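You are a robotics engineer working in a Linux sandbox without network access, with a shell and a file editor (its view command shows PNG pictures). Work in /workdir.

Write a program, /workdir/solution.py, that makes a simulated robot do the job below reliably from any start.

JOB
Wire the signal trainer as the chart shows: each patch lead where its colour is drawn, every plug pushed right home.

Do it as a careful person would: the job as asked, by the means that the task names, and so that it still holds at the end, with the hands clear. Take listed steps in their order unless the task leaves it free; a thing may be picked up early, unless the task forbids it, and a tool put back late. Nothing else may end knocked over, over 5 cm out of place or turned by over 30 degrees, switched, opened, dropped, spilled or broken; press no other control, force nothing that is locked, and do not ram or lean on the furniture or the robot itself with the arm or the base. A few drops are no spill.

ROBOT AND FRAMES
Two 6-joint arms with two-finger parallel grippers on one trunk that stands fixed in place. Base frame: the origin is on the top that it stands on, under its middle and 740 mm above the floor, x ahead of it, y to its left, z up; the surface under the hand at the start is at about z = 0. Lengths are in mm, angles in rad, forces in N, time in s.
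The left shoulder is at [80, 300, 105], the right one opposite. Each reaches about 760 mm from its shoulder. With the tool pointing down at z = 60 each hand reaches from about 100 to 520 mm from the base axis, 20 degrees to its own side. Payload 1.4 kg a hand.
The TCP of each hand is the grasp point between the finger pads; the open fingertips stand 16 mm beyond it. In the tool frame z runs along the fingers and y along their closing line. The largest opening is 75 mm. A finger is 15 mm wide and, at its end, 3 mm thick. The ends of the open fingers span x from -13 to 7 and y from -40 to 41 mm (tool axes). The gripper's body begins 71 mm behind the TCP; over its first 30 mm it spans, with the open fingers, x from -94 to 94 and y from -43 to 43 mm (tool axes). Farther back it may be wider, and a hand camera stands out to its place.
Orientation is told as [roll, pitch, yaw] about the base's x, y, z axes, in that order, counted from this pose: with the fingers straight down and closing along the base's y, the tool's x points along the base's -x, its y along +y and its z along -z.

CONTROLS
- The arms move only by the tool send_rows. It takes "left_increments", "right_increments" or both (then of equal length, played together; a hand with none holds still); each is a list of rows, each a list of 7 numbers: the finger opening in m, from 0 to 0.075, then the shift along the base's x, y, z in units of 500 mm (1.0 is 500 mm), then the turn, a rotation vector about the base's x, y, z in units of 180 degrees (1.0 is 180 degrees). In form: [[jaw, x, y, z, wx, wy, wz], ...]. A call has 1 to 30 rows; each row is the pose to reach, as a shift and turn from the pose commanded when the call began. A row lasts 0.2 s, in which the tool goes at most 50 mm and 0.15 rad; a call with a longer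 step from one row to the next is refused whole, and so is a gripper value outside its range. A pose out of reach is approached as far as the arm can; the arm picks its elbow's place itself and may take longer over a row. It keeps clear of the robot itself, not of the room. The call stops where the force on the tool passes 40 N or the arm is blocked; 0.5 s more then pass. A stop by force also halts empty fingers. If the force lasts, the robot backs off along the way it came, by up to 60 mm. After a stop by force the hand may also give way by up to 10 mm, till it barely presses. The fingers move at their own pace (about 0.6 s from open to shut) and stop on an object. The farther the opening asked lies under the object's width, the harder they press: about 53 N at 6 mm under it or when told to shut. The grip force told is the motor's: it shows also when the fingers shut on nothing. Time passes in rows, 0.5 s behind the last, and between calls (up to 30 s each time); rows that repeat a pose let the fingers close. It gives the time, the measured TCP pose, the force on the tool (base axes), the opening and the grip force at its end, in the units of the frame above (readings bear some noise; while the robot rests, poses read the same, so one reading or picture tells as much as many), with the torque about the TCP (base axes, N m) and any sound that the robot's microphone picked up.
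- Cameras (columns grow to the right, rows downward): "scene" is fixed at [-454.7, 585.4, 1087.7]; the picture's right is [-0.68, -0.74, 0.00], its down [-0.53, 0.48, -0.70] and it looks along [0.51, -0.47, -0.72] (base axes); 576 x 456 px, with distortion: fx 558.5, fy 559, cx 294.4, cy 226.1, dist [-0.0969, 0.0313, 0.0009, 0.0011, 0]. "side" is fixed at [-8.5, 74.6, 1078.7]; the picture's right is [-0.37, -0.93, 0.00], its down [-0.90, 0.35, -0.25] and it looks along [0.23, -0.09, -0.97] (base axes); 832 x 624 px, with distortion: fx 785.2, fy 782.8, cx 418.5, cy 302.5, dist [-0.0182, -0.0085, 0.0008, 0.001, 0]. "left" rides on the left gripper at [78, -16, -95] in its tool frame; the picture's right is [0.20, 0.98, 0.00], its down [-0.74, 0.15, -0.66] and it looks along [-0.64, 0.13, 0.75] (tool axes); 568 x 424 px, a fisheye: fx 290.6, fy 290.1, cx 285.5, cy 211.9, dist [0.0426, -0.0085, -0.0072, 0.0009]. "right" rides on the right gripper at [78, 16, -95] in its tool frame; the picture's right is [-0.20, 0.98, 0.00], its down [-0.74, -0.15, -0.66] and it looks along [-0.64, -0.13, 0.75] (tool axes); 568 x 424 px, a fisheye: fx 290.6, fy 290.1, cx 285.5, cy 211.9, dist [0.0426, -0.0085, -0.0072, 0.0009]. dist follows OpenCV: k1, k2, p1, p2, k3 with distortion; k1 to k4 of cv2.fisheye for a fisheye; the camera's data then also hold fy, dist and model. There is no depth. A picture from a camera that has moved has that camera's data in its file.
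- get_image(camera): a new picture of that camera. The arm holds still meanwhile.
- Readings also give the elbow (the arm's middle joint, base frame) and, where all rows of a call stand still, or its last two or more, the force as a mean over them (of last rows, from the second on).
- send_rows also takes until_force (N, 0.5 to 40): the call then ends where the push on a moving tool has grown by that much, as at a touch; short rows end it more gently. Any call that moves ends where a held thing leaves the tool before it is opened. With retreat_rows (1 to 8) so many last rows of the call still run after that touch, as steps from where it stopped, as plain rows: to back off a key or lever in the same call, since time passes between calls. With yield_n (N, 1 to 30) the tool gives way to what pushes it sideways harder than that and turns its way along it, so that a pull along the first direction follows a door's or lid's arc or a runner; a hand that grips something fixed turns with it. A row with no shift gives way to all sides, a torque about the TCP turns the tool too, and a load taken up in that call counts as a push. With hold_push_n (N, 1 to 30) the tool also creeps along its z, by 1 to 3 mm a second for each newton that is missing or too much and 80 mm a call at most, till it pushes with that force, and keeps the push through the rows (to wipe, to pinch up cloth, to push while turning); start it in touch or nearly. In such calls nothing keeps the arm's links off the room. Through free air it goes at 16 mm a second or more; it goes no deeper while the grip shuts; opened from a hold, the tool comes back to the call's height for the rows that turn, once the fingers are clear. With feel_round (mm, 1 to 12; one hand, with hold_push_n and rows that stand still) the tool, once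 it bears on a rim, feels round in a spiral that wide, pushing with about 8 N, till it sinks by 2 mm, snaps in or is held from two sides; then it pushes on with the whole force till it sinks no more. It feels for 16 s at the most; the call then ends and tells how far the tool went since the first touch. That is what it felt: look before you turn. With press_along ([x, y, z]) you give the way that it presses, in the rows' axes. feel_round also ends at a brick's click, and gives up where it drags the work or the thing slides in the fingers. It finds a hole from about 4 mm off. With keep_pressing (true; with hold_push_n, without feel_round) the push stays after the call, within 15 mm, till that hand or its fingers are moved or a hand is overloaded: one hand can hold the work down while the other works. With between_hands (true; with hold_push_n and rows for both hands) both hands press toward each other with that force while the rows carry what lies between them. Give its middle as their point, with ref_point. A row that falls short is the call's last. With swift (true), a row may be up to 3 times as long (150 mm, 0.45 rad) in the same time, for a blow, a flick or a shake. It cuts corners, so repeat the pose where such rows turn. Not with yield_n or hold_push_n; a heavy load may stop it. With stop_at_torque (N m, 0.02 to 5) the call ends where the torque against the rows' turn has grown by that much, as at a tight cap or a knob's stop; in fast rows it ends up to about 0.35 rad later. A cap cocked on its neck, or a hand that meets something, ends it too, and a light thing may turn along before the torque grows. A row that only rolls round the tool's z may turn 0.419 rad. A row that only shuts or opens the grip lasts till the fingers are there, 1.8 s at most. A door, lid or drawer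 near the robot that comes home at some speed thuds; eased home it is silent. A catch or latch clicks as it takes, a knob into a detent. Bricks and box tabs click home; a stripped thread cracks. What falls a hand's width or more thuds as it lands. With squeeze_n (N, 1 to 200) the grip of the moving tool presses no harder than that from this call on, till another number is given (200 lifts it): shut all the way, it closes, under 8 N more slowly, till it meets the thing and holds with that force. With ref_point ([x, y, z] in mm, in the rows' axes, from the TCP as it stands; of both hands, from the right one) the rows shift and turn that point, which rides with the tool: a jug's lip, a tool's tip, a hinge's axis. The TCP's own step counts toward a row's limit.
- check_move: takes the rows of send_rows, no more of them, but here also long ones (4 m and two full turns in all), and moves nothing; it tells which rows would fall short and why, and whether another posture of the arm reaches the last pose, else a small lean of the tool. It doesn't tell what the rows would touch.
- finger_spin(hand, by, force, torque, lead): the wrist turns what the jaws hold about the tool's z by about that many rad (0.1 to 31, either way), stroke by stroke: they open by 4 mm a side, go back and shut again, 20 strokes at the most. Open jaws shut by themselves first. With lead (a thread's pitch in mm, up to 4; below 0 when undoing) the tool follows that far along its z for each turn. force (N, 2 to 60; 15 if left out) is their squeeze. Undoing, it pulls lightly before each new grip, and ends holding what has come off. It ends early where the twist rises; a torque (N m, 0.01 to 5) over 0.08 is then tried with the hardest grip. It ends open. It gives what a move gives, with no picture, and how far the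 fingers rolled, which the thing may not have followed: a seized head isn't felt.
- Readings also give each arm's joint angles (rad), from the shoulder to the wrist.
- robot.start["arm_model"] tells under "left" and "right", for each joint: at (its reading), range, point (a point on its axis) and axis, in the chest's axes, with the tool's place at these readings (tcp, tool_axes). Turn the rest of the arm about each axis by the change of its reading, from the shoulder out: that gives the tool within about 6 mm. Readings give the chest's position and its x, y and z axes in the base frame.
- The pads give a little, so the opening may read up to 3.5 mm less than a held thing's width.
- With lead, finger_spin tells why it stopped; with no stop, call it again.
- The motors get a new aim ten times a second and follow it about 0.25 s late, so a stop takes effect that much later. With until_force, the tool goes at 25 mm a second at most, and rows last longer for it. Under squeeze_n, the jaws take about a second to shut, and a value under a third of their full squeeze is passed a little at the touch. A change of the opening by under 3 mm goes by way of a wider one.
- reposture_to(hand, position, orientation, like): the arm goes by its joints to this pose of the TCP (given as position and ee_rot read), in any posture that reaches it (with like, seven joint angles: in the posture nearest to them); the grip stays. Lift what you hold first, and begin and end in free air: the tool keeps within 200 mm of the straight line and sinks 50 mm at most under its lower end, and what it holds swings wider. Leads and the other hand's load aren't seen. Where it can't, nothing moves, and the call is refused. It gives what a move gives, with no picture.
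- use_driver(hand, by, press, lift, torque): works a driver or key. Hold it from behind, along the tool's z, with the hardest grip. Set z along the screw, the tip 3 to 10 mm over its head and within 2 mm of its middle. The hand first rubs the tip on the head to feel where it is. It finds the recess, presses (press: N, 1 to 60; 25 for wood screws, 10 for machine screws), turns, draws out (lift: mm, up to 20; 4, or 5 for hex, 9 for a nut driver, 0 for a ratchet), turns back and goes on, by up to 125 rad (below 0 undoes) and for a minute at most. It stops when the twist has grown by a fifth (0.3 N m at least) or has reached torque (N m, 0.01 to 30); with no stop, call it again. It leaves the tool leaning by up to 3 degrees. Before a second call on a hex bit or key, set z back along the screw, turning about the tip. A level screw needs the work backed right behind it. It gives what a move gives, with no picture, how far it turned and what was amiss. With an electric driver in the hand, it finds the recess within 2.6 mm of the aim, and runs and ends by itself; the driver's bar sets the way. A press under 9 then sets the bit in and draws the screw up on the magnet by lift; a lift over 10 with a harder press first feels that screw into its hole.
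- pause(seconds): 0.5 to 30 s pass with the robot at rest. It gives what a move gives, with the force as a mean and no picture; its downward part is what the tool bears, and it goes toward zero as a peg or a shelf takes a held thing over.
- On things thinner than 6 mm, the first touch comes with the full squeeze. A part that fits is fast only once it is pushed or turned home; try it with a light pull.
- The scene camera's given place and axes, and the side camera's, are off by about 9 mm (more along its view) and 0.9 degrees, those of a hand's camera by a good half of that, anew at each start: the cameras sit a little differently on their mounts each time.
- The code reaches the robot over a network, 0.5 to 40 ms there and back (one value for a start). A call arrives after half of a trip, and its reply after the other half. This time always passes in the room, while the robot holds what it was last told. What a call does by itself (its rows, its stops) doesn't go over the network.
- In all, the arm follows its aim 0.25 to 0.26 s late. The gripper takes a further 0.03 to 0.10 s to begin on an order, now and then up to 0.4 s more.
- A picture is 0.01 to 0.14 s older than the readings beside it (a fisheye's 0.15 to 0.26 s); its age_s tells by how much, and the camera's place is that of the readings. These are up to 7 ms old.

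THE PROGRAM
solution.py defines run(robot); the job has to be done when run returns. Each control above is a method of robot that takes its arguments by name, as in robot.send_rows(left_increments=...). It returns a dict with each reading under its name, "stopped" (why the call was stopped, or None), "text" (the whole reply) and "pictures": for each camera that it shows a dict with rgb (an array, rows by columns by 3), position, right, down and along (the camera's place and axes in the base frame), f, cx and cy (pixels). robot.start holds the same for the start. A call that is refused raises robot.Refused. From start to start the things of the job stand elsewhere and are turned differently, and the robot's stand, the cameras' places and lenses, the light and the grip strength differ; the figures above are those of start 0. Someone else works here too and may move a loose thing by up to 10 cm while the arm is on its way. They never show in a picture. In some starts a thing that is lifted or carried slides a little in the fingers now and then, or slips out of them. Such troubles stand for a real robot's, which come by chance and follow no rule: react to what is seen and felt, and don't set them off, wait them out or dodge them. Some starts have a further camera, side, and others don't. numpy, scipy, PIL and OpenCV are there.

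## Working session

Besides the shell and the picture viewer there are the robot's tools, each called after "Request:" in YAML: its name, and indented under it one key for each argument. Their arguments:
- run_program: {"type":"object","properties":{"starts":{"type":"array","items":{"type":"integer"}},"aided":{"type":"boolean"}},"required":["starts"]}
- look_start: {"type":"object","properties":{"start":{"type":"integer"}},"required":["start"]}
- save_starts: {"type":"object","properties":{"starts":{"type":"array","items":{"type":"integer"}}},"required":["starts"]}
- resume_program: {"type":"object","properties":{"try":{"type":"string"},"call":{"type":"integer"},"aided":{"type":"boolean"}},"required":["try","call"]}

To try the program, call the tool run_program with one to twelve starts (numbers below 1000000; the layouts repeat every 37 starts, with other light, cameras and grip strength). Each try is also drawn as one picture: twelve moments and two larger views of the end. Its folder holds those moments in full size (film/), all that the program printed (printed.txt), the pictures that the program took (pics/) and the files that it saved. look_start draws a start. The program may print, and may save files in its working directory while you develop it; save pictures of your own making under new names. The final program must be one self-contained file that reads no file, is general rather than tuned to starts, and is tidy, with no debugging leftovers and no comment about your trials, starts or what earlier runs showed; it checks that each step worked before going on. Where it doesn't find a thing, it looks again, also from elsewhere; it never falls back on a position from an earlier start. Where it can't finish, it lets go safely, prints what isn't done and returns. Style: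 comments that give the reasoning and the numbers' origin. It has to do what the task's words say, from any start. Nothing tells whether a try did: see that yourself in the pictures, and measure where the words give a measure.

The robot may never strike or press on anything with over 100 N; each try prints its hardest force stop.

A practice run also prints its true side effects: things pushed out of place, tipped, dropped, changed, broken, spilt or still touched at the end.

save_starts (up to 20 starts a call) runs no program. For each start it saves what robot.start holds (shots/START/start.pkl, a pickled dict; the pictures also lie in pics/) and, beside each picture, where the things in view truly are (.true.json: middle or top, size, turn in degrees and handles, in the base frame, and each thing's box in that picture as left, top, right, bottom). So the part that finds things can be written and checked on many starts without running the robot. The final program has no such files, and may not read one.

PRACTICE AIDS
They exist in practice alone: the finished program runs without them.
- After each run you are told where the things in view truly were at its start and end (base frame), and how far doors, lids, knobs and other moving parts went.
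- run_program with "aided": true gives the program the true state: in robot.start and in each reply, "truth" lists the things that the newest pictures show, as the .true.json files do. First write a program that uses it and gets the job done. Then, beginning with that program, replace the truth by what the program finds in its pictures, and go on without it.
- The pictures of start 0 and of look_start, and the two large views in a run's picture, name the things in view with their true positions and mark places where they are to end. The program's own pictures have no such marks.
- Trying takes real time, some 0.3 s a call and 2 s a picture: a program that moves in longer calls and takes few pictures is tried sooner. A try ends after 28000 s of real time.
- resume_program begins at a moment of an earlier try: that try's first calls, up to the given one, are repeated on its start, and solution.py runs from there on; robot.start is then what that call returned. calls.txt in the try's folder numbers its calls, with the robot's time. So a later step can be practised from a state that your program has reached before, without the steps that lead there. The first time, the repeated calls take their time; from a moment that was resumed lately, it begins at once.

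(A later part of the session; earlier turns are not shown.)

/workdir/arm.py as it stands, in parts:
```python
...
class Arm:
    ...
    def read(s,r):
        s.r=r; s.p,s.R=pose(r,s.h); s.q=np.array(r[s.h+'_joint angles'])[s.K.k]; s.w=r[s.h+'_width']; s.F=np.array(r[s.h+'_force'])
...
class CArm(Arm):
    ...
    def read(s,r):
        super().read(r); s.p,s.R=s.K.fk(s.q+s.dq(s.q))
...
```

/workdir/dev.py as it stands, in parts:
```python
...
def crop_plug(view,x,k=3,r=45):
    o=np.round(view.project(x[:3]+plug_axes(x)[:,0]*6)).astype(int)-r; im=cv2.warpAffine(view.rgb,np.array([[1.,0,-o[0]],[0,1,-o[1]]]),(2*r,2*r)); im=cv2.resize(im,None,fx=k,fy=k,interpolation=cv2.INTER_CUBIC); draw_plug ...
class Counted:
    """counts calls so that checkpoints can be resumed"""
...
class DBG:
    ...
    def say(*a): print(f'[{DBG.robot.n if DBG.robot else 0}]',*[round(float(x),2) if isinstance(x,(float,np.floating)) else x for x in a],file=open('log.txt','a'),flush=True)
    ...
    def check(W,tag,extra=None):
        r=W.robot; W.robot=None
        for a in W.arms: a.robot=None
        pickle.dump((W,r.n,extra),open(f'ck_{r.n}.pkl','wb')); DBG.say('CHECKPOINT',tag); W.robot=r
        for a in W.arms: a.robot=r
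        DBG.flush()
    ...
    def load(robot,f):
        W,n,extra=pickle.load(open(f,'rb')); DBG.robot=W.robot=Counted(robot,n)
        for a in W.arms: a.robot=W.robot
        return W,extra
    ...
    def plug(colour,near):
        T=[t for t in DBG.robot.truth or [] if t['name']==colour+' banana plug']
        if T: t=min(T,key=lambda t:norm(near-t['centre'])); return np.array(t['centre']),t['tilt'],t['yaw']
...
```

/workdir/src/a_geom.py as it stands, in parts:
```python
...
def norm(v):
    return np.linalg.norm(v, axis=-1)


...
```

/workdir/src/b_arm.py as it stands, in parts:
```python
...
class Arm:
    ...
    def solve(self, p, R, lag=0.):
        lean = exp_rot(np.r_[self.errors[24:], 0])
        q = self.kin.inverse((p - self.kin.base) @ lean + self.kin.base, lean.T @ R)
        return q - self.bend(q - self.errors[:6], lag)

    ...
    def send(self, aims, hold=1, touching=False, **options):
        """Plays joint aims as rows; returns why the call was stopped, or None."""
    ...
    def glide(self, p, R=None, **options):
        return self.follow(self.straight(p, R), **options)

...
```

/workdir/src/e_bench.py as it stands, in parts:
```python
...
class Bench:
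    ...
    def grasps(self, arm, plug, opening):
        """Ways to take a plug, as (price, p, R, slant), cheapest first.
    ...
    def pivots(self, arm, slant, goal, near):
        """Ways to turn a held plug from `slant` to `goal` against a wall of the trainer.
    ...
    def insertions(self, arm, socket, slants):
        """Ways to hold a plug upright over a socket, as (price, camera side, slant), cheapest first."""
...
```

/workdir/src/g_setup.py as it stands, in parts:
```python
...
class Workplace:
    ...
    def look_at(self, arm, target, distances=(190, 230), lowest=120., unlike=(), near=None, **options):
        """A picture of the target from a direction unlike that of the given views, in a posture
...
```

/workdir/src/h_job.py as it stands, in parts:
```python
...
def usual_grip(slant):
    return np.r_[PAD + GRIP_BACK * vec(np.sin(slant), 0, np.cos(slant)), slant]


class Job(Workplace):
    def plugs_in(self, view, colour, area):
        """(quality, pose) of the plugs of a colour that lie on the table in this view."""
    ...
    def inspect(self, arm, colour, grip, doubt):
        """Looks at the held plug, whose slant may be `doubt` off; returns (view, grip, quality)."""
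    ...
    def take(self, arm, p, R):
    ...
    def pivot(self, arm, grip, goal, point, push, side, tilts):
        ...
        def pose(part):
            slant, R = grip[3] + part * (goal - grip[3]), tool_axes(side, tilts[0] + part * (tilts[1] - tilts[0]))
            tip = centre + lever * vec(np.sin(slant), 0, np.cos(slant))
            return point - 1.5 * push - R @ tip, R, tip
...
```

```bash
cd /workdir; cat src/g_setup.py src/h_job.py; cat mont.py lastpics.sh
```

```text
# ---------------------------------------------------------------- getting to know the place

class Setback(Exception):
    """A step did not work; the job goes on with a new look."""


class Workplace:
    """The arms, what they know of the bench, and their ways through free air."""

    def __init__(self, robot):
        self.robot = robot
        self.arms = [Arm(robot, hand) for hand in ('left', 'right')]
        self.bench = Bench(self.arms)
        self.workers = []               # arms that reach the trainer
        self.active = None
        self.wiring = None

    def look(self, arm):
        view = arm.look()
        view.sight = open_sight(view)
        DBG.look(self, view)  #DBG
        return view

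    def lifted(self, arm, q, height, inward):
        """Motor angles from q straight up to `height`, then `inward` mm toward the arm's base."""
        p, R = arm.place(q)
        top = vec(p[0], p[1], max(p[2], height))
        way = np.vstack([np.linspace(p, top, int((top[2] - p[2]) / 20) + 2),
                         top + inward * heading(bearing(arm.kin.base - p))])
        way = arm.solve(way, R)
        # High up the wrist cannot keep the tool's tilt; it stays at its limit.
        return np.clip(way, arm.kin.range[:, 0] + .03, arm.kin.range[:, 1] - .03)

    def travel(self, arm, goal, lowest=0., hold=1):
        """Up, across and down to the motor angles `goal`, on the lowest way that is clear."""
        if self.active not in (None, arm):
            self.park(self.active)
        self.active = arm
        ways = []
        for inward in (0, 70, 140):
            for height in (lowest, 110, 140, 170, 210):
                up, down = (self.lifted(arm, q, max(height, lowest), inward) for q in (arm.q, goal))
                path = np.vstack([up, np.linspace(up[-1], down[-1], 24), down[::-1], goal])
                room = self.bench.room(arm, path, max(arm.jaw, 12), tips=False)
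                spare = (room - np.minimum(12, np.linspace(room[0], room[-1], len(room)) - 3)).min()
                ways.append((min(spare, 0), -len(ways), np.vstack([up[1:], down[::-1], goal])))
                if spare >= 0:
                    break
            if spare >= 0:
                break
        spare, _, path = max(ways, key=lambda way: way[:2])
        DBG.say('travel', arm.hand, 'way', len(ways), 'spare', round(spare), 'to', arm.place(goal)[0])  #DBG
        if spare < -10:
            raise Setback('no clear way for the %s arm' % arm.hand)
        if arm.follow(path, hold=hold) or abs(arm.q - goal).max() > .12:
            raise Setback('the %s arm was held up on its way' % arm.hand)

    def park(self, arm):
        """Folds an arm back over its own side of the table."""
        self.active = arm
        self.travel(arm, np.array([.15 * np.sign(arm.kin.base[1]), -.45, 1.85, 1.15, np.pi / 2, 0]), 170)
        self.active = None

    def look_at(self, arm, target, distances=(190, 230), lowest=120., unlike=(), near=None, **options):
        """A picture of the target from a direction unlike that of the given views, in a posture
        near the given one; None if it is out of reach."""
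        q, cost = self.bench.viewpoints(arm, target, distances, lowest, **options)
        p, R = arm.place(q)
        cost += .15 * norm(q - arm.q) if near is None else .6 * norm(q - near)
        for view in unlike:
            cost += 3 * ramp(norm(unit(p + R @ arm.mount.t - target) - unit(view.t - target)), .55, 0)
        if cost.min() == np.inf:
            return None
        self.travel(arm, q[cost.argmin()], lowest, hold=2)
        return self.look(arm)

    # ------------------------------------------------------------ trainer and arms

    def find_trainer(self):
        """Roughly, from the fixed cameras; if the arms hide it, again with the arms folded back."""
        pictures = {k: v for k, v in self.robot.start['pictures'].items() if k in ('scene', 'side')}
        for _ in range(2):
            score, x, y, yaw = max(search_panel(View(picture), (120, 640, -760, 560), 2., np.arange(-40, 41, 1.5) * DEG)
                                   for picture in pictures.values())
            if score > 4.5:             # of 14 sockets; clutter reaches about 3
                self.bench.t, self.bench.yaw = vec(x, y, 0), yaw
                return
            self.bench.t = vec(900, 0, 0)
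            for arm in self.arms:
                self.park(arm)
            pictures = {k: self.robot.get_image(camera=k)['pictures'][k] for k in pictures}
        raise Setback('the trainer was not found')

    def calibrate(self, sightings):
        """Fits the arms' errors and the trainer's place to the sockets seen in many views."""
        bench, n = self.bench, len(SPREAD)
        arms = [arm for arm in self.arms if any(view.arm is arm for view, _ in sightings)]
        data = []
        for arm in arms:
            views, found = zip(*[s for s in sightings if s[0].arm is arm])
            data.append((np.array([v.q for v in views]), np.array([v.lag for v in views]),
                         np.repeat(np.arange(len(views)), [len(f) for f in found]),
                         SOCKETS[[i for f in found for i in f]], np.array([uv for f in found for uv in f.values()])))

        def misfits(x):
            for k, (arm, (q, lag, index, sockets, pixels)) in enumerate(zip(arms, data)):
                errors = USUAL + SPREAD * x[3 + n * k:][:n]
                (p, R), (t, M) = arm.place(q, lag, errors), arm.camera(errors)
                points = sockets @ turn(2, x[2]).T + vec(x[0], x[1], 0)
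                yield arm.mount.lens(apply(inv(R @ M)[index], points - (p + R @ t)[index])) - pixels
        x = np.concatenate([bench.t[:2], [bench.yaw]] + [(arm.errors - USUAL) / SPREAD for arm in arms])
        # The sockets of one view share its error, so each counts as if it were 2 px uncertain.
        x = least_squares(lambda x: np.r_[np.vstack(list(misfits(x))).ravel() / 2, x[3:]], x,
                          x_scale=np.r_[10, 10, .03, np.ones(len(x) - 3)]).x
        bench.t, bench.yaw = vec(x[0], x[1], 0), x[2]
        for k, arm in enumerate(arms):
            arm.errors = USUAL + SPREAD * x[3 + n * k:][:n]
        return np.concatenate([np.sqrt(np.bincount(d[2], norm(e) ** 2) / np.bincount(d[2]))
                               for d, e in zip(data, misfits(x))])

    def refreshed(self, view):
        """A view placed anew by the latest calibration."""
        placed = view.arm.view(view.picture, view.q, view.lag)
        placed.sight, placed.width = view.sight, view.width
        return placed

    def tour(self):
        """Looks at the panel from postures as unlike as possible; returns the views."""
        bench, sightings, views = self.bench, [], []
        self.workers = [arm for arm in self.arms if norm(bench.world(CASE.mean(0)) - arm.kin.base) < 560]
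        for arm in sorted(self.workers, key=lambda arm: norm(bench.t - arm.kin.base)):
            visited, good, arm.jaw = [], 0, 4.     # shut fingers hide least
            while good < 10 and len(visited) < 18:
                # The first view keeps well away, as the trainer's place may be 40 mm off until then.
                options = [bench.viewpoints(arm, bench.world(vec(x, y, TOP)), (170, 210, 250), 120 if good > 2 else 165)
                           for x in (-70, -20) for y in (-60, 0, 60)]
                q, cost = (np.concatenate(part) for part in zip(*options))
                if visited:
                    cost -= 5 * norm((q[:, None] - visited) * [1.5, 1, 1, 1, 1.3, .6]).min(1) * min(1, .3 + .25 * good)
                if cost.min() == np.inf:
                    break
                visited.append(q[cost.argmin()])
                self.travel(arm, visited[-1], 140, hold=2)
                views.append(self.look(arm))
                found = find_collars(views[-1].within(bench.t, bench.R), 40 if good > 2 else 110)
                DBG.say('tour', arm.hand, len(found))  #DBG
                if len(found) >= 6:
                    good += 1
                    sightings.append((views[-1], found))
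                    errors = self.calibrate(sightings)
            if good < 6:
                self.workers.remove(arm)
        if not self.workers:
            raise Setback('the hand cameras did not get to see the panel')
        DBG.say('calibrated', errors, bench.t, bench.yaw / DEG, [a.errors * np.r_[[1e3] * 18, 1, 1, 1, [1e3] * 5] for a in self.workers])  #DBG
        for arm in self.workers:
            plans = [sample(v.rgb, self.refreshed(v).project(bench.world(grid(-110, 25, -130, 130, 5., TOP))))
                     for v, _ in sightings if v.arm is arm]
            paper = np.concatenate(plans).reshape(-1, 3).astype(float)
            paper = np.median(paper[paper.sum(1) > np.median(paper.sum(1))], 0)
            arm.white = paper / paper.mean()
        return [self.refreshed(view) for view in views]

    def study_chart(self, views):
        """Finds and reads the chart; looks at it from further sides until it is plain."""
        bench, frontal = self.bench, []
        for attempt in range(8):
            pose, contrast = find_chart(bench, views + frontal)
            if contrast > .22:          # a true fit gives 0.3 or more, others stay under 0.15
                bench.chart = pose * [1, 1, 0], pose[2]
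                self.wiring = read_chart(pose, views + frontal) if frontal else None
                DBG.say('chart', bench.local(bench.chart[0]), (pose[2] - bench.yaw) / DEG, contrast, self.wiring)  #DBG
                if self.wiring:
                    return
            else:
                pose = bench.world(vec(100, 0, 0)) + UP * bench.yaw
            target = on_chart(pose, np.array([170., (0, 80, -80)[attempt % 3]]))
            view = self.look_at(self.active or self.workers[0], target, (260, 300, 340), 150,
                                unlike=frontal, tilts=(-75, -60, -45))
            frontal += [view] if view else []
        raise Setback('the chart could not be read')


# ---------------------------------------------------------------- the job

OPEN = 28.          # finger opening around a plug: 8 mm to spare a side, clear of the next plug


def held_plug(grip):
    """Middle and axes, in the tool frame, of a plug held at grip = (x, y, z, slant)."""
    return grip[..., :3], turn(1, grip[..., 3] - np.pi / 2)


def held_tip(grip):
    middle, axes = held_plug(grip)
    return middle + TIP * axes[..., 0]


def usual_grip(slant):
    return np.r_[PAD + GRIP_BACK * vec(np.sin(slant), 0, np.cos(slant)), slant]


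class Job(Workplace):

    def plugs_in(self, view, colour, area):
        """(quality, pose) of the plugs of a colour that lie on the table in this view."""
        layers, found = colour_layers(view, colour), []
        layers[..., 0] *= view.sight
        for middle, angle in plug_blobs(view, layers, area, 6.):
            if self.bench.clearance(middle) < 0:
                continue
            fits = [fit_plug([(view, layers)], np.r_[middle, angle + flip, 0, 0], [3, 3, 1, .2, .01, .01],
                             np.array([9, 9, 2, 1, .02, .02])) for flip in (0, np.pi)]
            pose, quality = max(fits, key=lambda fit: fit[1][0])
            found.append((quality[0], pose))
        return found

    def inspect(self, arm, colour, grip, doubt):
        """Looks at the held plug, whose slant may be `doubt` off; returns (view, grip, quality)."""
        view = self.look(arm)
        lens, layers = view.at(*arm.camera()), colour_layers(view, colour)

        def fit(x, blur):
            axis = vec(np.sin(x[..., 3]), 0, np.cos(x[..., 3]))
            return plug_fit(lens, layers, x[..., :3] + GRIP_BACK * axis, held_plug(x)[1], blur)
        pivot = np.r_[grip[:3] - GRIP_BACK * held_plug(grip)[1][:, 0], grip[3]]
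        trust = np.array([2.5, 1., 2.5, doubt])

        def score(x, blur):
            support, length = fit(x, blur)
            return support - .2 * length - 2 * (((x - pivot) / trust) ** 2).sum(-1)
        x = optimise(score, pivot, trust * 1.3, size=400)
        support, length = fit(x[None], 1.5)
        grip = np.r_[x[:3] + GRIP_BACK * held_plug(x)[1][:, 0], x[3]]
        DBG.held(arm, view, colour, grip, support[0] / length[0])  #DBG
        return view, grip, support[0] / length[0]

    def take(self, arm, p, R):
        arm.jaw = OPEN
        self.travel(arm, arm.solve(p + 30 * UP, R))
        arm.glide(p + 9 * UP, R)
        arm.glide(p - 7 * UP, R, step=5)
        DBG.say('down', arm.pose[0] - p, arm.force)  #DBG
        arm.grip(0., squeeze_n=7)
        DBG.say('gripped', arm.pose[0] - p, arm.width, arm.reply[arm.hand + '_finger_force'])  #DBG
        arm.glide(p + 35 * UP, R, hold=2)

    def pivot(self, arm, grip, goal, point, push, side, tilts):
        axis = held_plug(grip)[1][:, 0]
        centre = PAD + (grip[:3] - PAD) - ((grip[:3] - PAD) @ axis) * axis
        lever = (held_tip(grip) - centre) @ axis

        def pose(part):
            slant, R = grip[3] + part * (goal - grip[3]), tool_axes(side, tilts[0] + part * (tilts[1] - tilts[0]))
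            tip = centre + lever * vec(np.sin(slant), 0, np.cos(slant))
            return point - 1.5 * push - R @ tip, R, tip
        p, R, _ = pose(0)
        self.travel(arm, arm.solve(p - 15 * push + 5 * UP, R))
        arm.glide(p - 4 * push, R)
        force = 1.5
        steps = int(abs(goal - grip[3]) / (12 * DEG)) + 1
        for part in np.r_[np.arange(1, steps + 1) / steps, 1, 1]:
            p, R, tip = pose(part)
            q = arm.solve(p, R)
            arm.play([arm.pushing(p, R, force * push, tip) + PLAY * np.clip((q - arm.q) / .006, -1, 1)], step=6, touching=True)
            short = (p + R @ centre - arm.pose[0] - arm.pose[1] @ centre)
            DBG.say('pivot', round(part, 2), 'force', force, 'short', short @ push, short[2], arm.width, arm.force)  #DBG
            force = np.clip(force + .35 * short @ push, 0, 12)
            if part == 1 and short @ push < 1.5:
                break
        arm.play([arm.q], touching=True)
        arm.glide(arm.pose[0] - 15 * push + 5 * UP)
        return np.r_[centre + (lever - TIP) * vec(np.sin(goal), 0, np.cos(goal)), goal]
import cv2,sys,numpy as np
def mont(files,cols,out,scale=1.0,labels=None):
    ims=[cv2.imread(f) if isinstance(f,str) else f for f in files]
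    ims=[cv2.resize(i,None,fx=scale,fy=scale,interpolation=cv2.INTER_AREA if scale<1 else cv2.INTER_CUBIC) for i in ims]
    h=max(i.shape[0] for i in ims);w=max(i.shape[1] for i in ims)
    rows=(len(ims)+cols-1)//cols
    M=np.zeros((rows*h,cols*w,3),np.uint8)
    for k,i in enumerate(ims):
        r,c=divmod(k,cols);M[r*h:r*h+i.shape[0],c*w:c*w+i.shape[1]]=i
        t=labels[k] if labels else (files[k][-28:] if isinstance(files[k],str) else str(k))
        cv2.putText(M,t,(c*w+3,r*h+14),0,0.45,(0,255,255),1)
    cv2.imwrite(out,M)
if __name__=='__main__':
    mont(sys.argv[4:],int(sys.argv[2]),sys.argv[1],float(sys.argv[3]))
#!/bin/bash
# usage: lastpics.sh cols scale [glob]
d=$(ls -d runs/* | tail -1); python3 mont.py v/a.png $1 $2 $(ls $d/pics/*${3}.png | grep -v '/000_')
```

View /workdir/start0/pics/000_side.png

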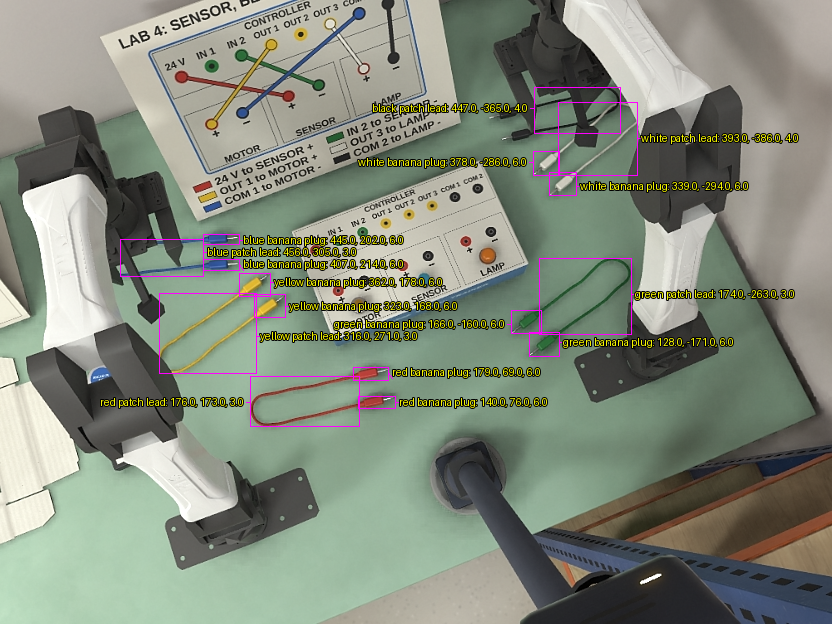

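```bash
cd /workdir; cat >> dev.py <<'EOF'
def table_plugs(W,views,colour):
    b=W.bench; area=(b.t[0]-330,b.t[0]+260,b.t[1]-450,b.t[1]+450); c=[]
    for v in views:
        c+=[(q,x) for q,x in W.plugs_in(v,colour,area) if q>.44]
    c.sort(key=lambda f:-f[0]); out=[]
    for q,x in c:
        if all(norm(x[:2]-y[:2])>20 for y in out): out.append(x)
    return out
def close_look(W,arm,colour,x):
    c,p,R,slant=W.bench.grasps(arm,x,OPEN)[0]
    arm.jaw=OPEN
    v=W.look_at(arm,x[:3],(150,170),45,near=arm.solve(p,R))
    f=W.plugs_in(v,colour,(x[0]-40,x[0]+40,x[1]-40,x[1]+40))
    q,y=min(f,key=lambda f:norm(f[1][:2]-x[:2])); DBG.say('close',colour,q,y[:3],y[3]/DEG,'moved',y[:3]-x[:3],'truth',DBG.plug(colour,y[:3]))
    cv2.imwrite(f'close_{DBG.robot.n:03d}.png',crop_plug(v,y))
    return y
EOF
cat > solution.py <<'EOF'
import sys
sys.path.insert(0,'/workdir')
from dev import *
def run(robot):
    W,views=DBG.load(robot,'/workdir/runs/014_start0/ck_45.pkl')
    colour='yellow'; arm=W.arms[0]
    P=table_plugs(W,views,colour); DBG.say(P)
    x=min(P,key=lambda x:x[0])
    x=close_look(W,arm,colour,x)
    c,p,R,slant=W.bench.grasps(arm,x,OPEN)[0]; DBG.say('grasp',c,p,slant/DEG)
    W.take(arm,p,R)
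    v,grip,q=W.inspect(arm,colour,usual_grip(slant),8*DEG)
    DBG.check(W,'taken',grip)
    ins=W.bench.insertions(arm,8,np.arange(5,40,5)*DEG); DBG.say('ins',ins[0])
    goal=ins[0][2]
    pv=W.bench.pivots(arm,grip[3],goal,x[:3]); DBG.say('pivots',pv[0])
    g2=W.pivot(arm,grip,goal,*pv[0][1:])
    v,grip,q=W.inspect(arm,colour,g2,15*DEG)
    arm.grip(0.,squeeze_n=200)
    v,grip,q=W.inspect(arm,colour,grip,5*DEG)
    DBG.check(W,'pivoted',grip)
EOF
```

```text
(no output)
```

Request:
resume_program:
  try: "014_start0"
  call: 45
  aided: true

```text
start 0: the program ran to its end; ended at 159 s after 20 calls; force stops 0; side effects: none; picture: runs/015_start0/film.png
truly, at the start (base frame, mm): red patch lead middle [176.0, 173.0, 3.0]; red banana plug middle [140.0, 76.0, 6.0], turned -105.0 degrees; red banana plug middle [179.0, 69.0, 6.0], turned -107.0 degrees; green patch lead middle [174.0, -263.0, 3.0]; green banana plug middle [128.0, -171.0, 6.0], turned -65.0 degrees; green banana plug middle [166.0, -160.0, 6.0], turned -74.0 degrees; yellow patch lead middle [316.0, 271.0, 3.0]; yellow banana plug middle [323.0, 168.0, 6.0], turned -59.0 degrees; yellow banana plug middle [362.0, 178.0, 6.0], turned -78.0 degrees; white patch lead middle [393.0, -386.0, 4.0]; white banana plug middle [339.0, -294.0, 6.0], turned -90.0 degrees; white banana plug middle [378.0, -286.0, 6.0], turned 125.0 degrees; blue patch lead middle [456.0, 305.0, 3.0]; blue banana plug middle [407.0, 214.0, 6.0], turned -110.0 degrees; blue banana plug middle [445.0, 202.0, 6.0], turned -102.0 degrees; black patch lead middle [447.0, -365.0, 4.0]
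truly, at the end (base frame, mm): red patch lead middle [176.0, 173.0, 3.0]; red banana plug middle [140.0, 76.0, 6.0], turned -105.0 degrees; red banana plug middle [179.0, 69.0, 6.0], turned -107.0 degrees; green patch lead middle [174.0, -263.0, 3.0]; green banana plug middle [128.0, -171.0, 6.0], turned -65.0 degrees; green banana plug middle [166.0, -160.0, 6.0], turned -74.0 degrees; yellow patch lead middle [316.0, 271.0, 3.0]; yellow banana plug middle [323.0, 167.0, 6.0], turned -58.0 degrees; yellow banana plug middle [362.0, 178.0, 6.0], turned -78.0 degrees; white patch lead middle [393.0, -386.0, 4.0]; white banana plug middle [339.0, -294.0, 6.0], turned -90.0 degrees; white banana plug middle [378.0, -286.0, 6.0], turned 125.0 degrees; blue patch lead middle [456.0, 305.0, 3.0]; blue banana plug middle [407.0, 214.0, 6.0], turned -110.0 degrees; blue banana plug middle [445.0, 202.0, 6.0], turned -102.0 degrees; black patch lead middle [447.0, -365.0, 4.0]
```

```bash
cd /workdir/runs/015_start0; cat log.txt; ls . pics; cd /workdir; ./lastpics.sh 2 0.8
```

```text
[45] [array([334.7, 166.9,   5.8,   5. ,  -0. ,   0. ]), array([373.8, 176.8,   5.5,   5. ,  -0. ,   0. ])]
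[45] travel left way 1 spare 0 to [339.2 143.3  81. ]
[47] close yellow 0.84 [334.  168.    7.4] 284.23 moved [-0.7  1.1  1.6] truth (array([323., 168.,   6.]), 90, -59.0)
[47] grasp 0.3 [331.9 176.   16.5] -50.14
[47] travel left way 1 spare 0 to [331.9 176.   46.5]
[50] down [0.8 2.2 1.2] [ 2.7  6.6 11. ]
[51] gripped [0.2 1.5 1.1] 17.7 4.6
[53] held yellow [-1.   0.4 11.6] -40.8 q 0.18 w 0.0 tilt 81.0 truth tilt 90 d [12.8 -9.1 30.9]
[53] CHECKPOINT taken
[53] ins (np.float64(0.18465920892582305), np.float64(3.4229135041411904), np.float64(0.2617993877991494))
[53] pivots (np.float64(0.9910130974504843), array([340.2,  94. ,  41. ]), array([-0., -1.,  0.]), np.float64(1.5589284688306697), array([ 0. , -0.6]))
[53] travel left way 1 spare 0 to [340.2 130.6  80.6]
[56] pivot 0.2 force 1.5 short -9.6 1.5 0.0 [ 5.7 -6.1  1.9]
[57] pivot 0.4 force 0.0 short -0.53 1.84 0.0 [ 4.7 -4.3  1.7]
[58] pivot 0.6 force 0.0 short -0.12 0.94 0.0 [ 4.7 -4.2  2.2]
[59] pivot 0.8 force 0.0 short 2.18 0.65 0.0 [ 5.5 -3.1  2.1]
[60] pivot 1.0 force 0.76 short -2.85 0.17 0.0 [ 5.1 -2.9  1.2]
[63] held yellow [ 0.3  2.2 10.7] -19.1 q 0.32 w 0.0 tilt 53.8 truth tilt 90 d [ 17.2 -54.4  67.1]
[65] held yellow [ 0.8  2.6 10.7] -20.5 q 0.33 w 0.0 tilt 55.2 truth tilt 90 d [ 17.6 -54.1  66.9]
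[65] CHECKPOINT pivoted
.:
calls.txt
ck_53.pkl
ck_65.pkl
close_047.png
film
film.png
held_053.png
held_063.png
held_065.png
log.txt
pics
printed.txt
solution.py
views.pkl

pics:
060_left.json
060_left.png
063_left.json
063_left.png
070_left.json
070_left.png
081_left.json
081_left.png
083_left.json
083_left.png
```

View /workdir/v/a.png

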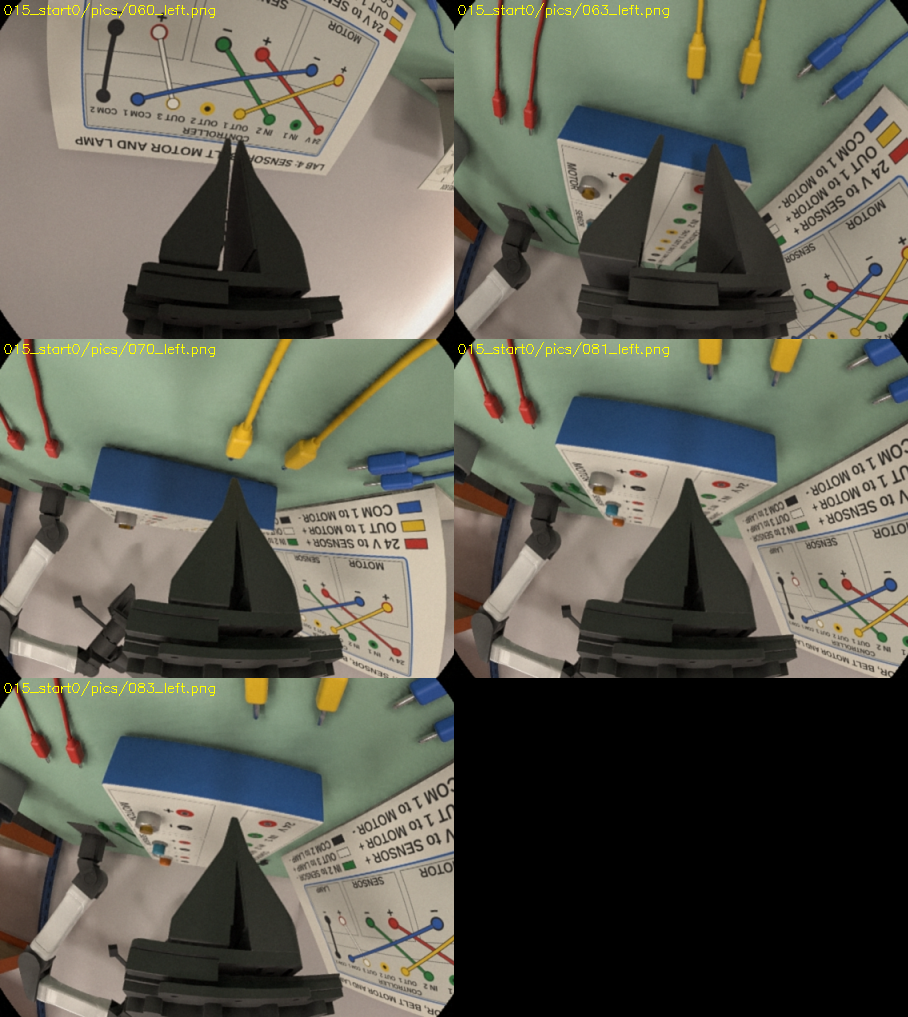

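```bash
cd /workdir; sed -n 44,56p runs/015_start0/calls.txt | cut -c1-200
python3 - <<'EOF'
import re
s=open('src/h_job.py').read()
old=s[s.index("        arm.grip(0., squeeze_n=7)"):s.index("        arm.glide(p + 35 * UP, R, hold=2)")]
new='''        arm.jaw = 0.
        arm.send([arm.q], hold=6, touching=True, squeeze_n=14)
        DBG.say('gripped', arm.pose[0] - p, arm.width, arm.reply[arm.hand + '_finger_force'])  #DBG
'''
s=s.replace(old,new)
s=s.replace("arm.glide(p - 4 * push, R)\n","arm.glide(p - 4 * push, R, squeeze_n=7)\n")
s=s.replace("arm.width, arm.force)  #DBG\n            force","arm.width, arm.reply[arm.hand + '_finger_force'], arm.force)  #DBG\n            force")
open('src/h_job.py','w').write(s)
EOF
```

```text
44 123.5 s send_rows
45 123.5 s get_image
46 132.9 s send_rows
47 133.0 s get_image
48 136.1 s send_rows
49 137.2 s send_rows
50 138.7 s send_rows
51 144.2 s send_rows
52 145.7 s send_rows
53 145.8 s get_image
54 149.2 s send_rows
55 150.3 s send_rows
56 151.5 s send_rows
```

Request:
resume_program:
  try: "014_start0"
  call: 45
  aided: true

```text
start 0: the program ran to its end; ended at 161 s after 23 calls; force stops 0; side effects: yellow patch a is still touched; picture: runs/016_start0/film.png
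truly, at the start (base frame, mm): red patch lead middle [176.0, 173.0, 3.0]; red banana plug middle [140.0, 76.0, 6.0], turned -105.0 degrees; red banana plug middle [179.0, 69.0, 6.0], turned -107.0 degrees; green patch lead middle [174.0, -263.0, 3.0]; green banana plug middle [128.0, -171.0, 6.0], turned -65.0 degrees; green banana plug middle [166.0, -160.0, 6.0], turned -74.0 degrees; yellow patch lead middle [316.0, 271.0, 3.0]; yellow banana plug middle [323.0, 168.0, 6.0], turned -59.0 degrees; yellow banana plug middle [362.0, 178.0, 6.0], turned -78.0 degrees; white patch lead middle [393.0, -386.0, 4.0]; white banana plug middle [339.0, -294.0, 6.0], turned -90.0 degrees; white banana plug middle [378.0, -286.0, 6.0], turned 125.0 degrees; blue patch lead middle [456.0, 305.0, 3.0]; blue banana plug middle [407.0, 214.0, 6.0], turned -110.0 degrees; blue banana plug middle [445.0, 202.0, 6.0], turned -102.0 degrees; black patch lead middle [447.0, -365.0, 4.0]
truly, at the end (base frame, mm): red patch lead middle [176.0, 173.0, 3.0]; red banana plug middle [140.0, 76.0, 6.0], turned -105.0 degrees; red banana plug middle [179.0, 69.0, 6.0], turned -107.0 degrees; green patch lead middle [174.0, -263.0, 3.0]; green banana plug middle [128.0, -171.0, 6.0], turned -65.0 degrees; green banana plug middle [166.0, -160.0, 6.0], turned -74.0 degrees; yellow patch lead middle [285.0, 239.0, 39.0]; yellow banana plug middle [296.0, 138.0, 64.0], turned 92.0 degrees; yellow banana plug middle [371.0, 180.0, 6.0], turned -138.0 degrees; white patch lead middle [393.0, -386.0, 4.0]; white banana plug middle [339.0, -294.0, 6.0], turned -90.0 degrees; white banana plug middle [378.0, -286.0, 6.0], turned 125.0 degrees; blue patch lead middle [456.0, 305.0, 3.0]; blue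 banana plug middle [407.0, 214.0, 6.0], turned -110.0 degrees; blue banana plug middle [445.0, 202.0, 6.0], turned -102.0 degrees; black patch lead middle [447.0, -365.0, 4.0]
```

```bash
cd /workdir; cat > last.sh <<'EOF'
#!/bin/bash
d=$(ls -d /workdir/runs/* | tail -1); echo $d; cat $d/log.txt | cut -c1-230; cat $d/printed.txt | tail -20
EOF
chmod +x last.sh; ./last.sh;  d=$(ls -d runs/* | tail -1); python3 mont.py v/a.png 4 0.8 $d/close*png $d/held*png
```

```text
/workdir/runs/016_start0
[45] [array([334.7, 166.9,   5.8,   5. ,  -0. ,   0. ]), array([373.8, 176.8,   5.5,   5. ,  -0. ,   0. ])]
[45] travel left way 1 spare 0 to [339.2 143.3  81. ]
[47] close yellow 0.81 [334.3 167.6   7.3] 284.06 moved [-0.4  0.7  1.5] truth (array([323., 168.,   6.]), 90, -59.0)
[47] grasp 0.3 [332.3 175.6  16.3] -50.2
[47] travel left way 1 spare 0 to [332.3 175.6  46.3]
[50] down [0.3 2.  1.2] [-0.4  6.2 10.9]
[51] gripped [ 2.3 -1.1  1.7] 11.1 17.4
[53] held yellow [ 0.2  0.9 13.4] -53.0 q 0.56 w 11.1 tilt 92.9 truth tilt 89 d [13.5 -6.6  1.9]
[53] CHECKPOINT taken
[53] ins (np.float64(0.18465920892582305), np.float64(3.4229135041411904), np.float64(0.2617993877991494))
[53] pivots (np.float64(1.2275430922586446), array([313.4,  94.3,  41. ]), array([-0., -1.,  0.]), np.float64(1.5589284688306697), array([ 0.2, -0.6]))
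[53] travel left way 1 spare 0 to [312.9 126.8  82. ]
[56] pivot 0.17 force 1.5 short 2.0 1.47 11.1 17.5 [ 4.4 -4.4  1.5]
[57] pivot 0.33 force 2.2 short 5.65 1.34 11.1 16.9 [ 4.3 -2.2  1.6]
[58] pivot 0.5 force 4.18 short 9.18 3.15 11.1 16.7 [ 3.7 -0.5  0.9]
[59] pivot 0.67 force 7.39 short 12.28 6.74 11.1 17.2 [ 6.9  2.3 -0.1]
[60] pivot 0.83 force 11.69 short 13.01 8.02 11.1 17.3 [6.6 7.4 0.2]
[61] pivot 1.0 force 12.0 short 14.73 8.11 11.1 18.0 [5.  9.6 1.2]
[62] pivot 1.0 force 12.0 short 11.9 4.13 11.1 17.5 [-3.9 13.4 -1.2]
[63] pivot 1.0 force 12.0 short 11.46 3.41 11.1 18.0 [-3.8 13.8  2.2]
[66] held yellow [ 1.1  0.9 14.3] -10.3 q 0.28 w 11.1 tilt 40.9 truth tilt 61 d [12.6 -7.6  2.1]
[68] held yellow [ 0.9  0.9 14.5] -10.2 q 0.26 w 10.8 tilt 40.7 truth tilt 61 d [13.1 -7.5  1.9]
[68] CHECKPOINT pivoted
```

View /workdir/v/a.png

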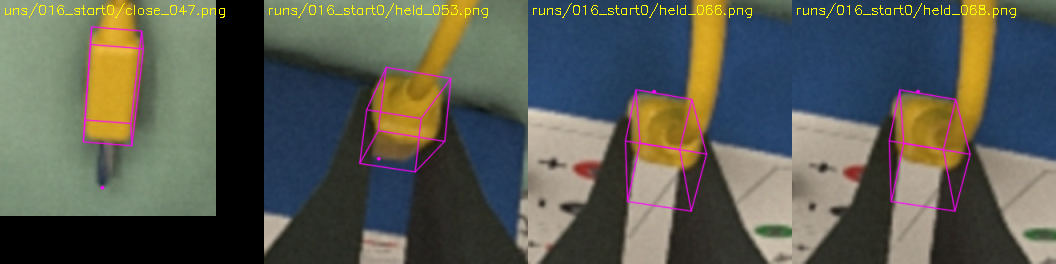

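```bash
cd /workdir; cat > solution.py <<'EOF'
import sys
sys.path.insert(0,'/workdir')
from dev import *
def run(robot):
    W,grip=DBG.load(robot,'/workdir/runs/016_start0/ck_53.pkl')
    arm=W.arms[0]
    def g(j,hold=0,**o):
        arm.jaw=j; arm.send([arm.q+arm.lag],hold=hold,touching=True,**o)
        DBG.say(j,o,'t',arm.reply['time'],'w',arm.width,'F',arm.reply['left_finger_force'])
    g(0,squeeze_n=7); g(0,hold=4)
    g(4,squeeze_n=7); g(4,hold=4)
    g(0,squeeze_n=4); g(0,hold=4)
    g(4,squeeze_n=2); g(4,hold=4)
    g(0,squeeze_n=1); g(0,hold=4)
    g(4,squeeze_n=20); g(4,hold=4)
    g(8,squeeze_n=200); g(8,hold=4)
    g(10.5); g(10.5,hold=4)
    g(0); g(0,hold=4)
    g(11.); g(11.,hold=4)
    g(0); g(0,hold=4)
    g(11.5); g(11.5,hold=4)
    print(arm.reply['text'])
EOF
```

```text
(no output)
```

Request:
resume_program:
  try: "016_start0"
  call: 53

```text
start 0: the program ran to its end; ended at 170 s after 24 calls; force stops 0; side effects: none; picture: runs/017_start0/film.png
truly, at the start (base frame, mm): red patch lead middle [176.0, 173.0, 3.0]; red banana plug middle [140.0, 76.0, 6.0], turned -105.0 degrees; red banana plug middle [179.0, 69.0, 6.0], turned -107.0 degrees; green patch lead middle [174.0, -263.0, 3.0]; green banana plug middle [128.0, -171.0, 6.0], turned -65.0 degrees; green banana plug middle [166.0, -160.0, 6.0], turned -74.0 degrees; yellow patch lead middle [316.0, 271.0, 3.0]; yellow banana plug middle [323.0, 168.0, 6.0], turned -59.0 degrees; yellow banana plug middle [362.0, 178.0, 6.0], turned -78.0 degrees; white patch lead middle [393.0, -386.0, 4.0]; white banana plug middle [339.0, -294.0, 6.0], turned -90.0 degrees; white banana plug middle [378.0, -286.0, 6.0], turned 125.0 degrees; blue patch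 lead middle [456.0, 305.0, 3.0]; blue banana plug middle [407.0, 214.0, 6.0], turned -110.0 degrees; blue banana plug middle [445.0, 202.0, 6.0], turned -102.0 degrees; black patch lead middle [447.0, -365.0, 4.0]
truly, at the end (base frame, mm): red patch lead middle [176.0, 173.0, 3.0]; red banana plug middle [140.0, 76.0, 6.0], turned -105.0 degrees; red banana plug middle [179.0, 69.0, 6.0], turned -107.0 degrees; green patch lead middle [174.0, -263.0, 3.0]; green banana plug middle [128.0, -171.0, 6.0], turned -65.0 degrees; green banana plug middle [166.0, -160.0, 6.0], turned -74.0 degrees; yellow patch lead middle [314.0, 270.0, 3.0]; yellow banana plug middle [325.0, 167.0, 6.0], turned -51.0 degrees; yellow banana plug middle [362.0, 178.0, 6.0], turned -86.0 degrees; white patch lead middle [393.0, -386.0, 4.0]; white banana plug middle [339.0, -294.0, 6.0], turned -90.0 degrees; white banana plug middle [378.0, -286.0, 6.0], turned 125.0 degrees; blue patch lead middle [456.0, 305.0, 3.0]; blue banana plug middle [407.0, 214.0, 6.0], turned -110.0 degrees; blue banana plug middle [445.0, 202.0, 6.0], turned -102.0 degrees; black patch lead middle [447.0, -365.0, 4.0]
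time: 169.8
left_position: [321.4, 179.5, 44.0]
left_ee_rot: [-0.095, -0.686, -1.232]
left_force: [-0.3, -0.6, -2.8]
left_mean force: [-0.6, -0.04, -2.55]
left_ft_torque: [-0.07, -0.03, 0.01]
left_width: 11.1
left_finger_force: 0.1
left_joint angles: [0.188, -0.065, 0.0, 2.272, 0.635, 0.937, -0.979]
left_elbow: [63.1, 298.9, 368.0]
right_position: [287.0, -335.3, 218.2]
right_ee_rot: [0.011, -0.604, -0.159]
right_force: [2.0, 0.4, 0.7]
right_mean force: [0.86, 0.47, 0.63]
right_ft_torque: [-0.03, 0.02, -0.06]
right_width: 3.3
right_finger_force: 0.0
right_joint angles: [-0.162, -0.476, 0.0, 1.874, 1.141, 1.559, -0.002]
right_elbow: [-39.9, -284.0, 340.1]
left joints allow a turn about the tool's z of: [1.047, -3.316]
chest position: [0.1, -0.0, 104.9]
chest axes: [[1.0, 0.0, 0.0], [0.0, 1.0, 0.0], [0.0, 0.0, 1.0]]
```

```bash
cd /workdir; ./last.sh
```

```text
/workdir/runs/017_start0
[54] 0 {'squeeze_n': 7} t 142.8 w 11.1 F 17.4
[55] 0 {} t 144.3 w 11.1 F 17.2
[56] 4 {'squeeze_n': 7} t 145.0 w 11.1 F 17.3
[57] 4 {} t 146.6 w 11.1 F 17.0
[58] 0 {'squeeze_n': 4} t 147.3 w 11.1 F 17.3
[59] 0 {} t 148.8 w 11.1 F 16.8
[60] 4 {'squeeze_n': 2} t 149.5 w 11.1 F 17.1
[61] 4 {} t 151.1 w 11.1 F 17.0
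[62] 0 {'squeeze_n': 1} t 151.8 w 11.1 F 17.2
[63] 0 {} t 153.3 w 11.1 F 17.1
[64] 4 {'squeeze_n': 20} t 154.0 w 11.1 F 17.1
[65] 4 {} t 155.5 w 11.1 F 17.4
[66] 8 {'squeeze_n': 200} t 156.3 w 11.1 F 25.4
[67] 8 {} t 157.8 w 11.1 F 25.0
[68] 10.5 {} t 158.5 w 10.8 F 47.3
[69] 10.5 {} t 160.0 w 10.8 F 47.6
[70] 0 {} t 160.8 w 10.8 F 47.1
[71] 0 {} t 162.3 w 10.8 F 47.2
[72] 11.0 {} t 163.4 w 10.5 F 0.0
[73] 11.0 {} t 164.9 w 10.5 F 0.1
[74] 0 {} t 165.8 w 0.0 F 40.7
[75] 0 {} t 167.4 w 0.0 F 40.8
[76] 11.5 {} t 168.3 w 11.1 F 0.0
[77] 11.5 {} t 169.8 w 11.1 F 0.1
left_ee_rot: [-0.095, -0.686, -1.232]
left_force: [-0.3, -0.6, -2.8]
left_mean force: [-0.6, -0.04, -2.55]
left_ft_torque: [-0.07, -0.03, 0.01]
left_width: 11.1
left_finger_force: 0.1
left_joint angles: [0.188, -0.065, 0.0, 2.272, 0.635, 0.937, -0.979]
left_elbow: [63.1, 298.9, 368.0]
right_position: [287.0, -335.3, 218.2]
right_ee_rot: [0.011, -0.604, -0.159]
right_force: [2.0, 0.4, 0.7]
right_mean force: [0.86, 0.47, 0.63]
right_ft_torque: [-0.03, 0.02, -0.06]
right_width: 3.3
right_finger_force: 0.0
right_joint angles: [-0.162, -0.476, 0.0, 1.874, 1.141, 1.559, -0.002]
right_elbow: [-39.9, -284.0, 340.1]
left joints allow a turn about the tool's z of: [1.047, -3.316]
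chest position: [0.1, -0.0, 104.9]
chest axes: [[1.0, 0.0, 0.0], [0.0, 1.0, 0.0], [0.0, 0.0, 1.0]]
```

```bash
cd /workdir; cat > solution.py <<'EOF'
import sys
sys.path.insert(0,'/workdir')
from dev import *
def run(robot):
    DBG.robot=robot=Counted(robot,50)
    def g(j,n=1,dz=0,**o):
        r=robot.send_rows(left_increments=[[j/1000,0,0,dz/500,0,0,0]]*n,**o)
        DBG.say(j,n,o,'t',r['time'],'w',r['left_width'],'F',r['left_finger_force'],r['left_position'])
    g(28,2,8)
    for sq in (2,4,6,8,10):
        g(17,squeeze_n=200); g(0,squeeze_n=sq); g(0,3)
    for j in (11.8,11.4,11,10.6,10.2):
        g(17,squeeze_n=200); g(j); g(j,3)
    for sq in (3,6):
        g(17,squeeze_n=200); g(9,squeeze_n=sq); g(9,3)
    g(17,squeeze_n=200); g(0,squeeze_n=4); g(0,3); g(0,squeeze_n=10); g(0,squeeze_n=20); g(0,squeeze_n=30);  g(0,squeeze_n=200)
EOF
```

```text
(no output)
```

Request:
resume_program:
  try: "016_start0"
  call: 50

```text
start 0: the program ran to its end; ended at 190 s after 44 calls; force stops 0; side effects: yellow patch a is still touched; picture: runs/018_start0/film.png
truly, at the start (base frame, mm): red patch lead middle [176.0, 173.0, 3.0]; red banana plug middle [140.0, 76.0, 6.0], turned -105.0 degrees; red banana plug middle [179.0, 69.0, 6.0], turned -107.0 degrees; green patch lead middle [174.0, -263.0, 3.0]; green banana plug middle [128.0, -171.0, 6.0], turned -65.0 degrees; green banana plug middle [166.0, -160.0, 6.0], turned -74.0 degrees; yellow patch lead middle [316.0, 271.0, 3.0]; yellow banana plug middle [323.0, 168.0, 6.0], turned -59.0 degrees; yellow banana plug middle [362.0, 178.0, 6.0], turned -78.0 degrees; white patch lead middle [393.0, -386.0, 4.0]; white banana plug middle [339.0, -294.0, 6.0], turned -90.0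 degrees; white banana plug middle [378.0, -286.0, 6.0], turned 125.0 degrees; blue patch lead middle [456.0, 305.0, 3.0]; blue banana plug middle [407.0, 214.0, 6.0], turned -110.0 degrees; blue banana plug middle [445.0, 202.0, 6.0], turned -102.0 degrees; black patch lead middle [447.0, -365.0, 4.0]
truly, at the end (base frame, mm): red patch lead middle [176.0, 173.0, 3.0]; red banana plug middle [140.0, 76.0, 6.0], turned -105.0 degrees; red banana plug middle [179.0, 69.0, 6.0], turned -107.0 degrees; green patch lead middle [174.0, -263.0, 3.0]; green banana plug middle [128.0, -171.0, 6.0], turned -65.0 degrees; green banana plug middle [166.0, -160.0, 6.0], turned -74.0 degrees; yellow patch lead middle [315.0, 270.0, 3.0]; yellow banana plug middle [362.0, 178.0, 6.0], turned -73.0 degrees; white patch lead middle [393.0, -386.0, 4.0]; white banana plug middle [339.0, -294.0, 6.0], turned -90.0 degrees; white banana plug middle [378.0, -286.0, 6.0], turned 125.0 degrees; blue patch lead middle [456.0, 305.0, 3.0]; blue banana plug middle [407.0, 214.0, 6.0], turned -110.0 degrees; blue banana plug middle [445.0, 202.0, 6.0], turned -102.0 degrees; black patch lead middle [447.0, -365.0, 4.0]; black banana plug middle [437.0, -265.0, 6.0], turned -160.0 degrees
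```

```bash
cd /workdir; ./last.sh
```

```text
/workdir/runs/018_start0
[51] 28 2 {} t 139.5 w 28.5 F 0.2 [317.8, 183.6, 12.9]
[52] 17 1 {'squeeze_n': 200} t 140.4 w 17.4 F 0.5 [316.9, 183.0, 13.0]
[53] 0 1 {'squeeze_n': 2} t 146.8 w 11.7 F 5.8 [316.7, 182.6, 13.0]
[54] 0 3 {} t 147.9 w 11.7 F 5.7 [316.7, 182.6, 13.0]
[55] 17 1 {'squeeze_n': 200} t 148.8 w 16.5 F 0.3 [317.6, 182.2, 12.8]
[56] 0 1 {'squeeze_n': 4} t 150.5 w 11.7 F 5.3 [316.3, 181.8, 13.0]
[57] 0 3 {} t 151.6 w 11.7 F 6.0 [316.3, 181.8, 12.9]
[58] 17 1 {'squeeze_n': 200} t 152.9 w 16.5 F 0.0 [317.7, 182.0, 12.7]
[59] 0 1 {'squeeze_n': 6} t 154.0 w 11.7 F 5.4 [316.0, 181.5, 12.9]
[60] 0 3 {} t 155.1 w 11.7 F 4.9 [316.0, 181.5, 12.9]
[61] 17 1 {'squeeze_n': 200} t 156.0 w 16.5 F 0.0 [316.1, 181.4, 12.9]
[62] 0 1 {'squeeze_n': 8} t 157.2 w 11.1 F 20.9 [316.2, 181.4, 12.9]
[63] 0 3 {} t 158.3 w 11.1 F 21.4 [316.2, 181.4, 12.9]
[64] 17 1 {'squeeze_n': 200} t 159.0 w 17.1 F 0.0 [316.3, 181.4, 12.9]
[65] 0 1 {'squeeze_n': 10} t 160.1 w 11.1 F 18.2 [316.0, 181.3, 12.9]
[66] 0 3 {} t 161.2 w 11.1 F 18.4 [316.0, 181.3, 12.9]
[67] 17 1 {'squeeze_n': 200} t 162.2 w 17.1 F 0.0 [316.2, 181.2, 12.9]
[68] 11.8 1 {} t 163.1 w 12.0 F 0.0 [316.5, 181.3, 12.9]
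[69] 11.8 3 {} t 164.2 w 12.0 F 0.1 [316.5, 181.3, 12.9]
[70] 17 1 {'squeeze_n': 200} t 165.1 w 17.1 F 0.1 [317.5, 181.6, 13.0]
[71] 11.4 1 {} t 166.1 w 11.7 F 3.1 [317.4, 181.5, 13.0]
[72] 11.4 3 {} t 167.2 w 11.7 F 3.2 [317.4, 181.5, 13.0]
[73] 17 1 {'squeeze_n': 200} t 167.9 w 16.8 F 0.0 [318.4, 181.4, 13.0]
[74] 11 1 {} t 168.6 w 11.7 F 4.6 [318.3, 181.3, 12.9]
[75] 11 3 {} t 169.7 w 11.7 F 4.9 [318.2, 181.3, 12.8]
[76] 17 1 {'squeeze_n': 200} t 170.7 w 16.5 F 0.0 [318.4, 181.3, 12.8]
[77] 10.6 1 {} t 171.6 w 10.8 F 53.5 [317.2, 181.0, 12.9]
[78] 10.6 3 {} t 172.7 w 10.8 F 48.7 [317.2, 181.0, 12.9]
[79] 17 1 {'squeeze_n': 200} t 173.6 w 16.8 F 0.0 [317.4, 181.0, 12.9]
[80] 10.2 1 {} t 174.6 w 11.4 F 9.6 [315.8, 180.7, 12.9]
[81] 10.2 3 {} t 175.7 w 11.4 F 9.9 [315.8, 180.7, 12.9]
[82] 17 1 {'squeeze_n': 200} t 176.6 w 17.4 F 0.1 [315.9, 180.8, 12.9]
[83] 9 1 {'squeeze_n': 3} t 177.9 w 11.1 F 18.5 [315.9, 180.8, 12.9]
[84] 9 3 {} t 179.0 w 11.1 F 17.9 [315.9, 180.8, 12.9]
[85] 17 1 {'squeeze_n': 200} t 180.0 w 17.1 F 0.1 [316.0, 180.8, 12.9]
[86] 9 1 {'squeeze_n': 6} t 180.9 w 11.1 F 18.8 [315.9, 180.8, 12.9]
[87] 9 3 {} t 182.0 w 11.1 F 18.6 [315.8, 180.8, 12.9]
[88] 17 1 {'squeeze_n': 200} t 182.9 w 17.1 F 0.0 [315.9, 180.7, 12.9]
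[89] 0 1 {'squeeze_n': 4} t 184.0 w 11.7 F 2.6 [315.8, 180.8, 12.9]
[90] 0 3 {} t 185.2 w 11.7 F 2.2 [315.8, 180.8, 12.9]
[91] 0 1 {'squeeze_n': 10} t 186.4 w 11.4 F 8.8 [315.9, 180.8, 12.9]
[92] 0 1 {'squeeze_n': 20} t 187.6 w 11.1 F 19.6 [315.8, 180.7, 12.9]
[93] 0 1 {'squeeze_n': 30} t 188.9 w 10.8 F 30.5 [315.8, 180.7, 12.9]
[94] 0 1 {'squeeze_n': 200} t 190.1 w 10.8 F 52.7 [315.7, 180.6, 12.9]
```

```bash
cd /workdir; python3 - <<'EOF'
s=open('src/h_job.py').read()
old=s[s.index("        arm.jaw = 0.\n        arm.send([arm.q], hold=6"):s.index("        arm.glide(p + 35 * UP, R, hold=2)")]
new='''        arm.jaw = 16.
        arm.send([arm.q], hold=1, touching=True, squeeze_n=200)
        for _ in range(4):
            arm.grip(0., squeeze_n=5)
            DBG.say('gripped', arm.pose[0] - p, arm.width, arm.reply[arm.hand + '_finger_force'])  #DBG
            if arm.width < 12.5:
                break
'''
s=s.replace(old,new)
s=s.replace("arm.glide(p - 4 * push, R, squeeze_n=7)\n","arm.glide(p - 4 * push, R)\n")
open('src/h_job.py','w').write(s)
EOF
cp runs/016_start0/solution.py solution.py
```

```text
(no output)
```

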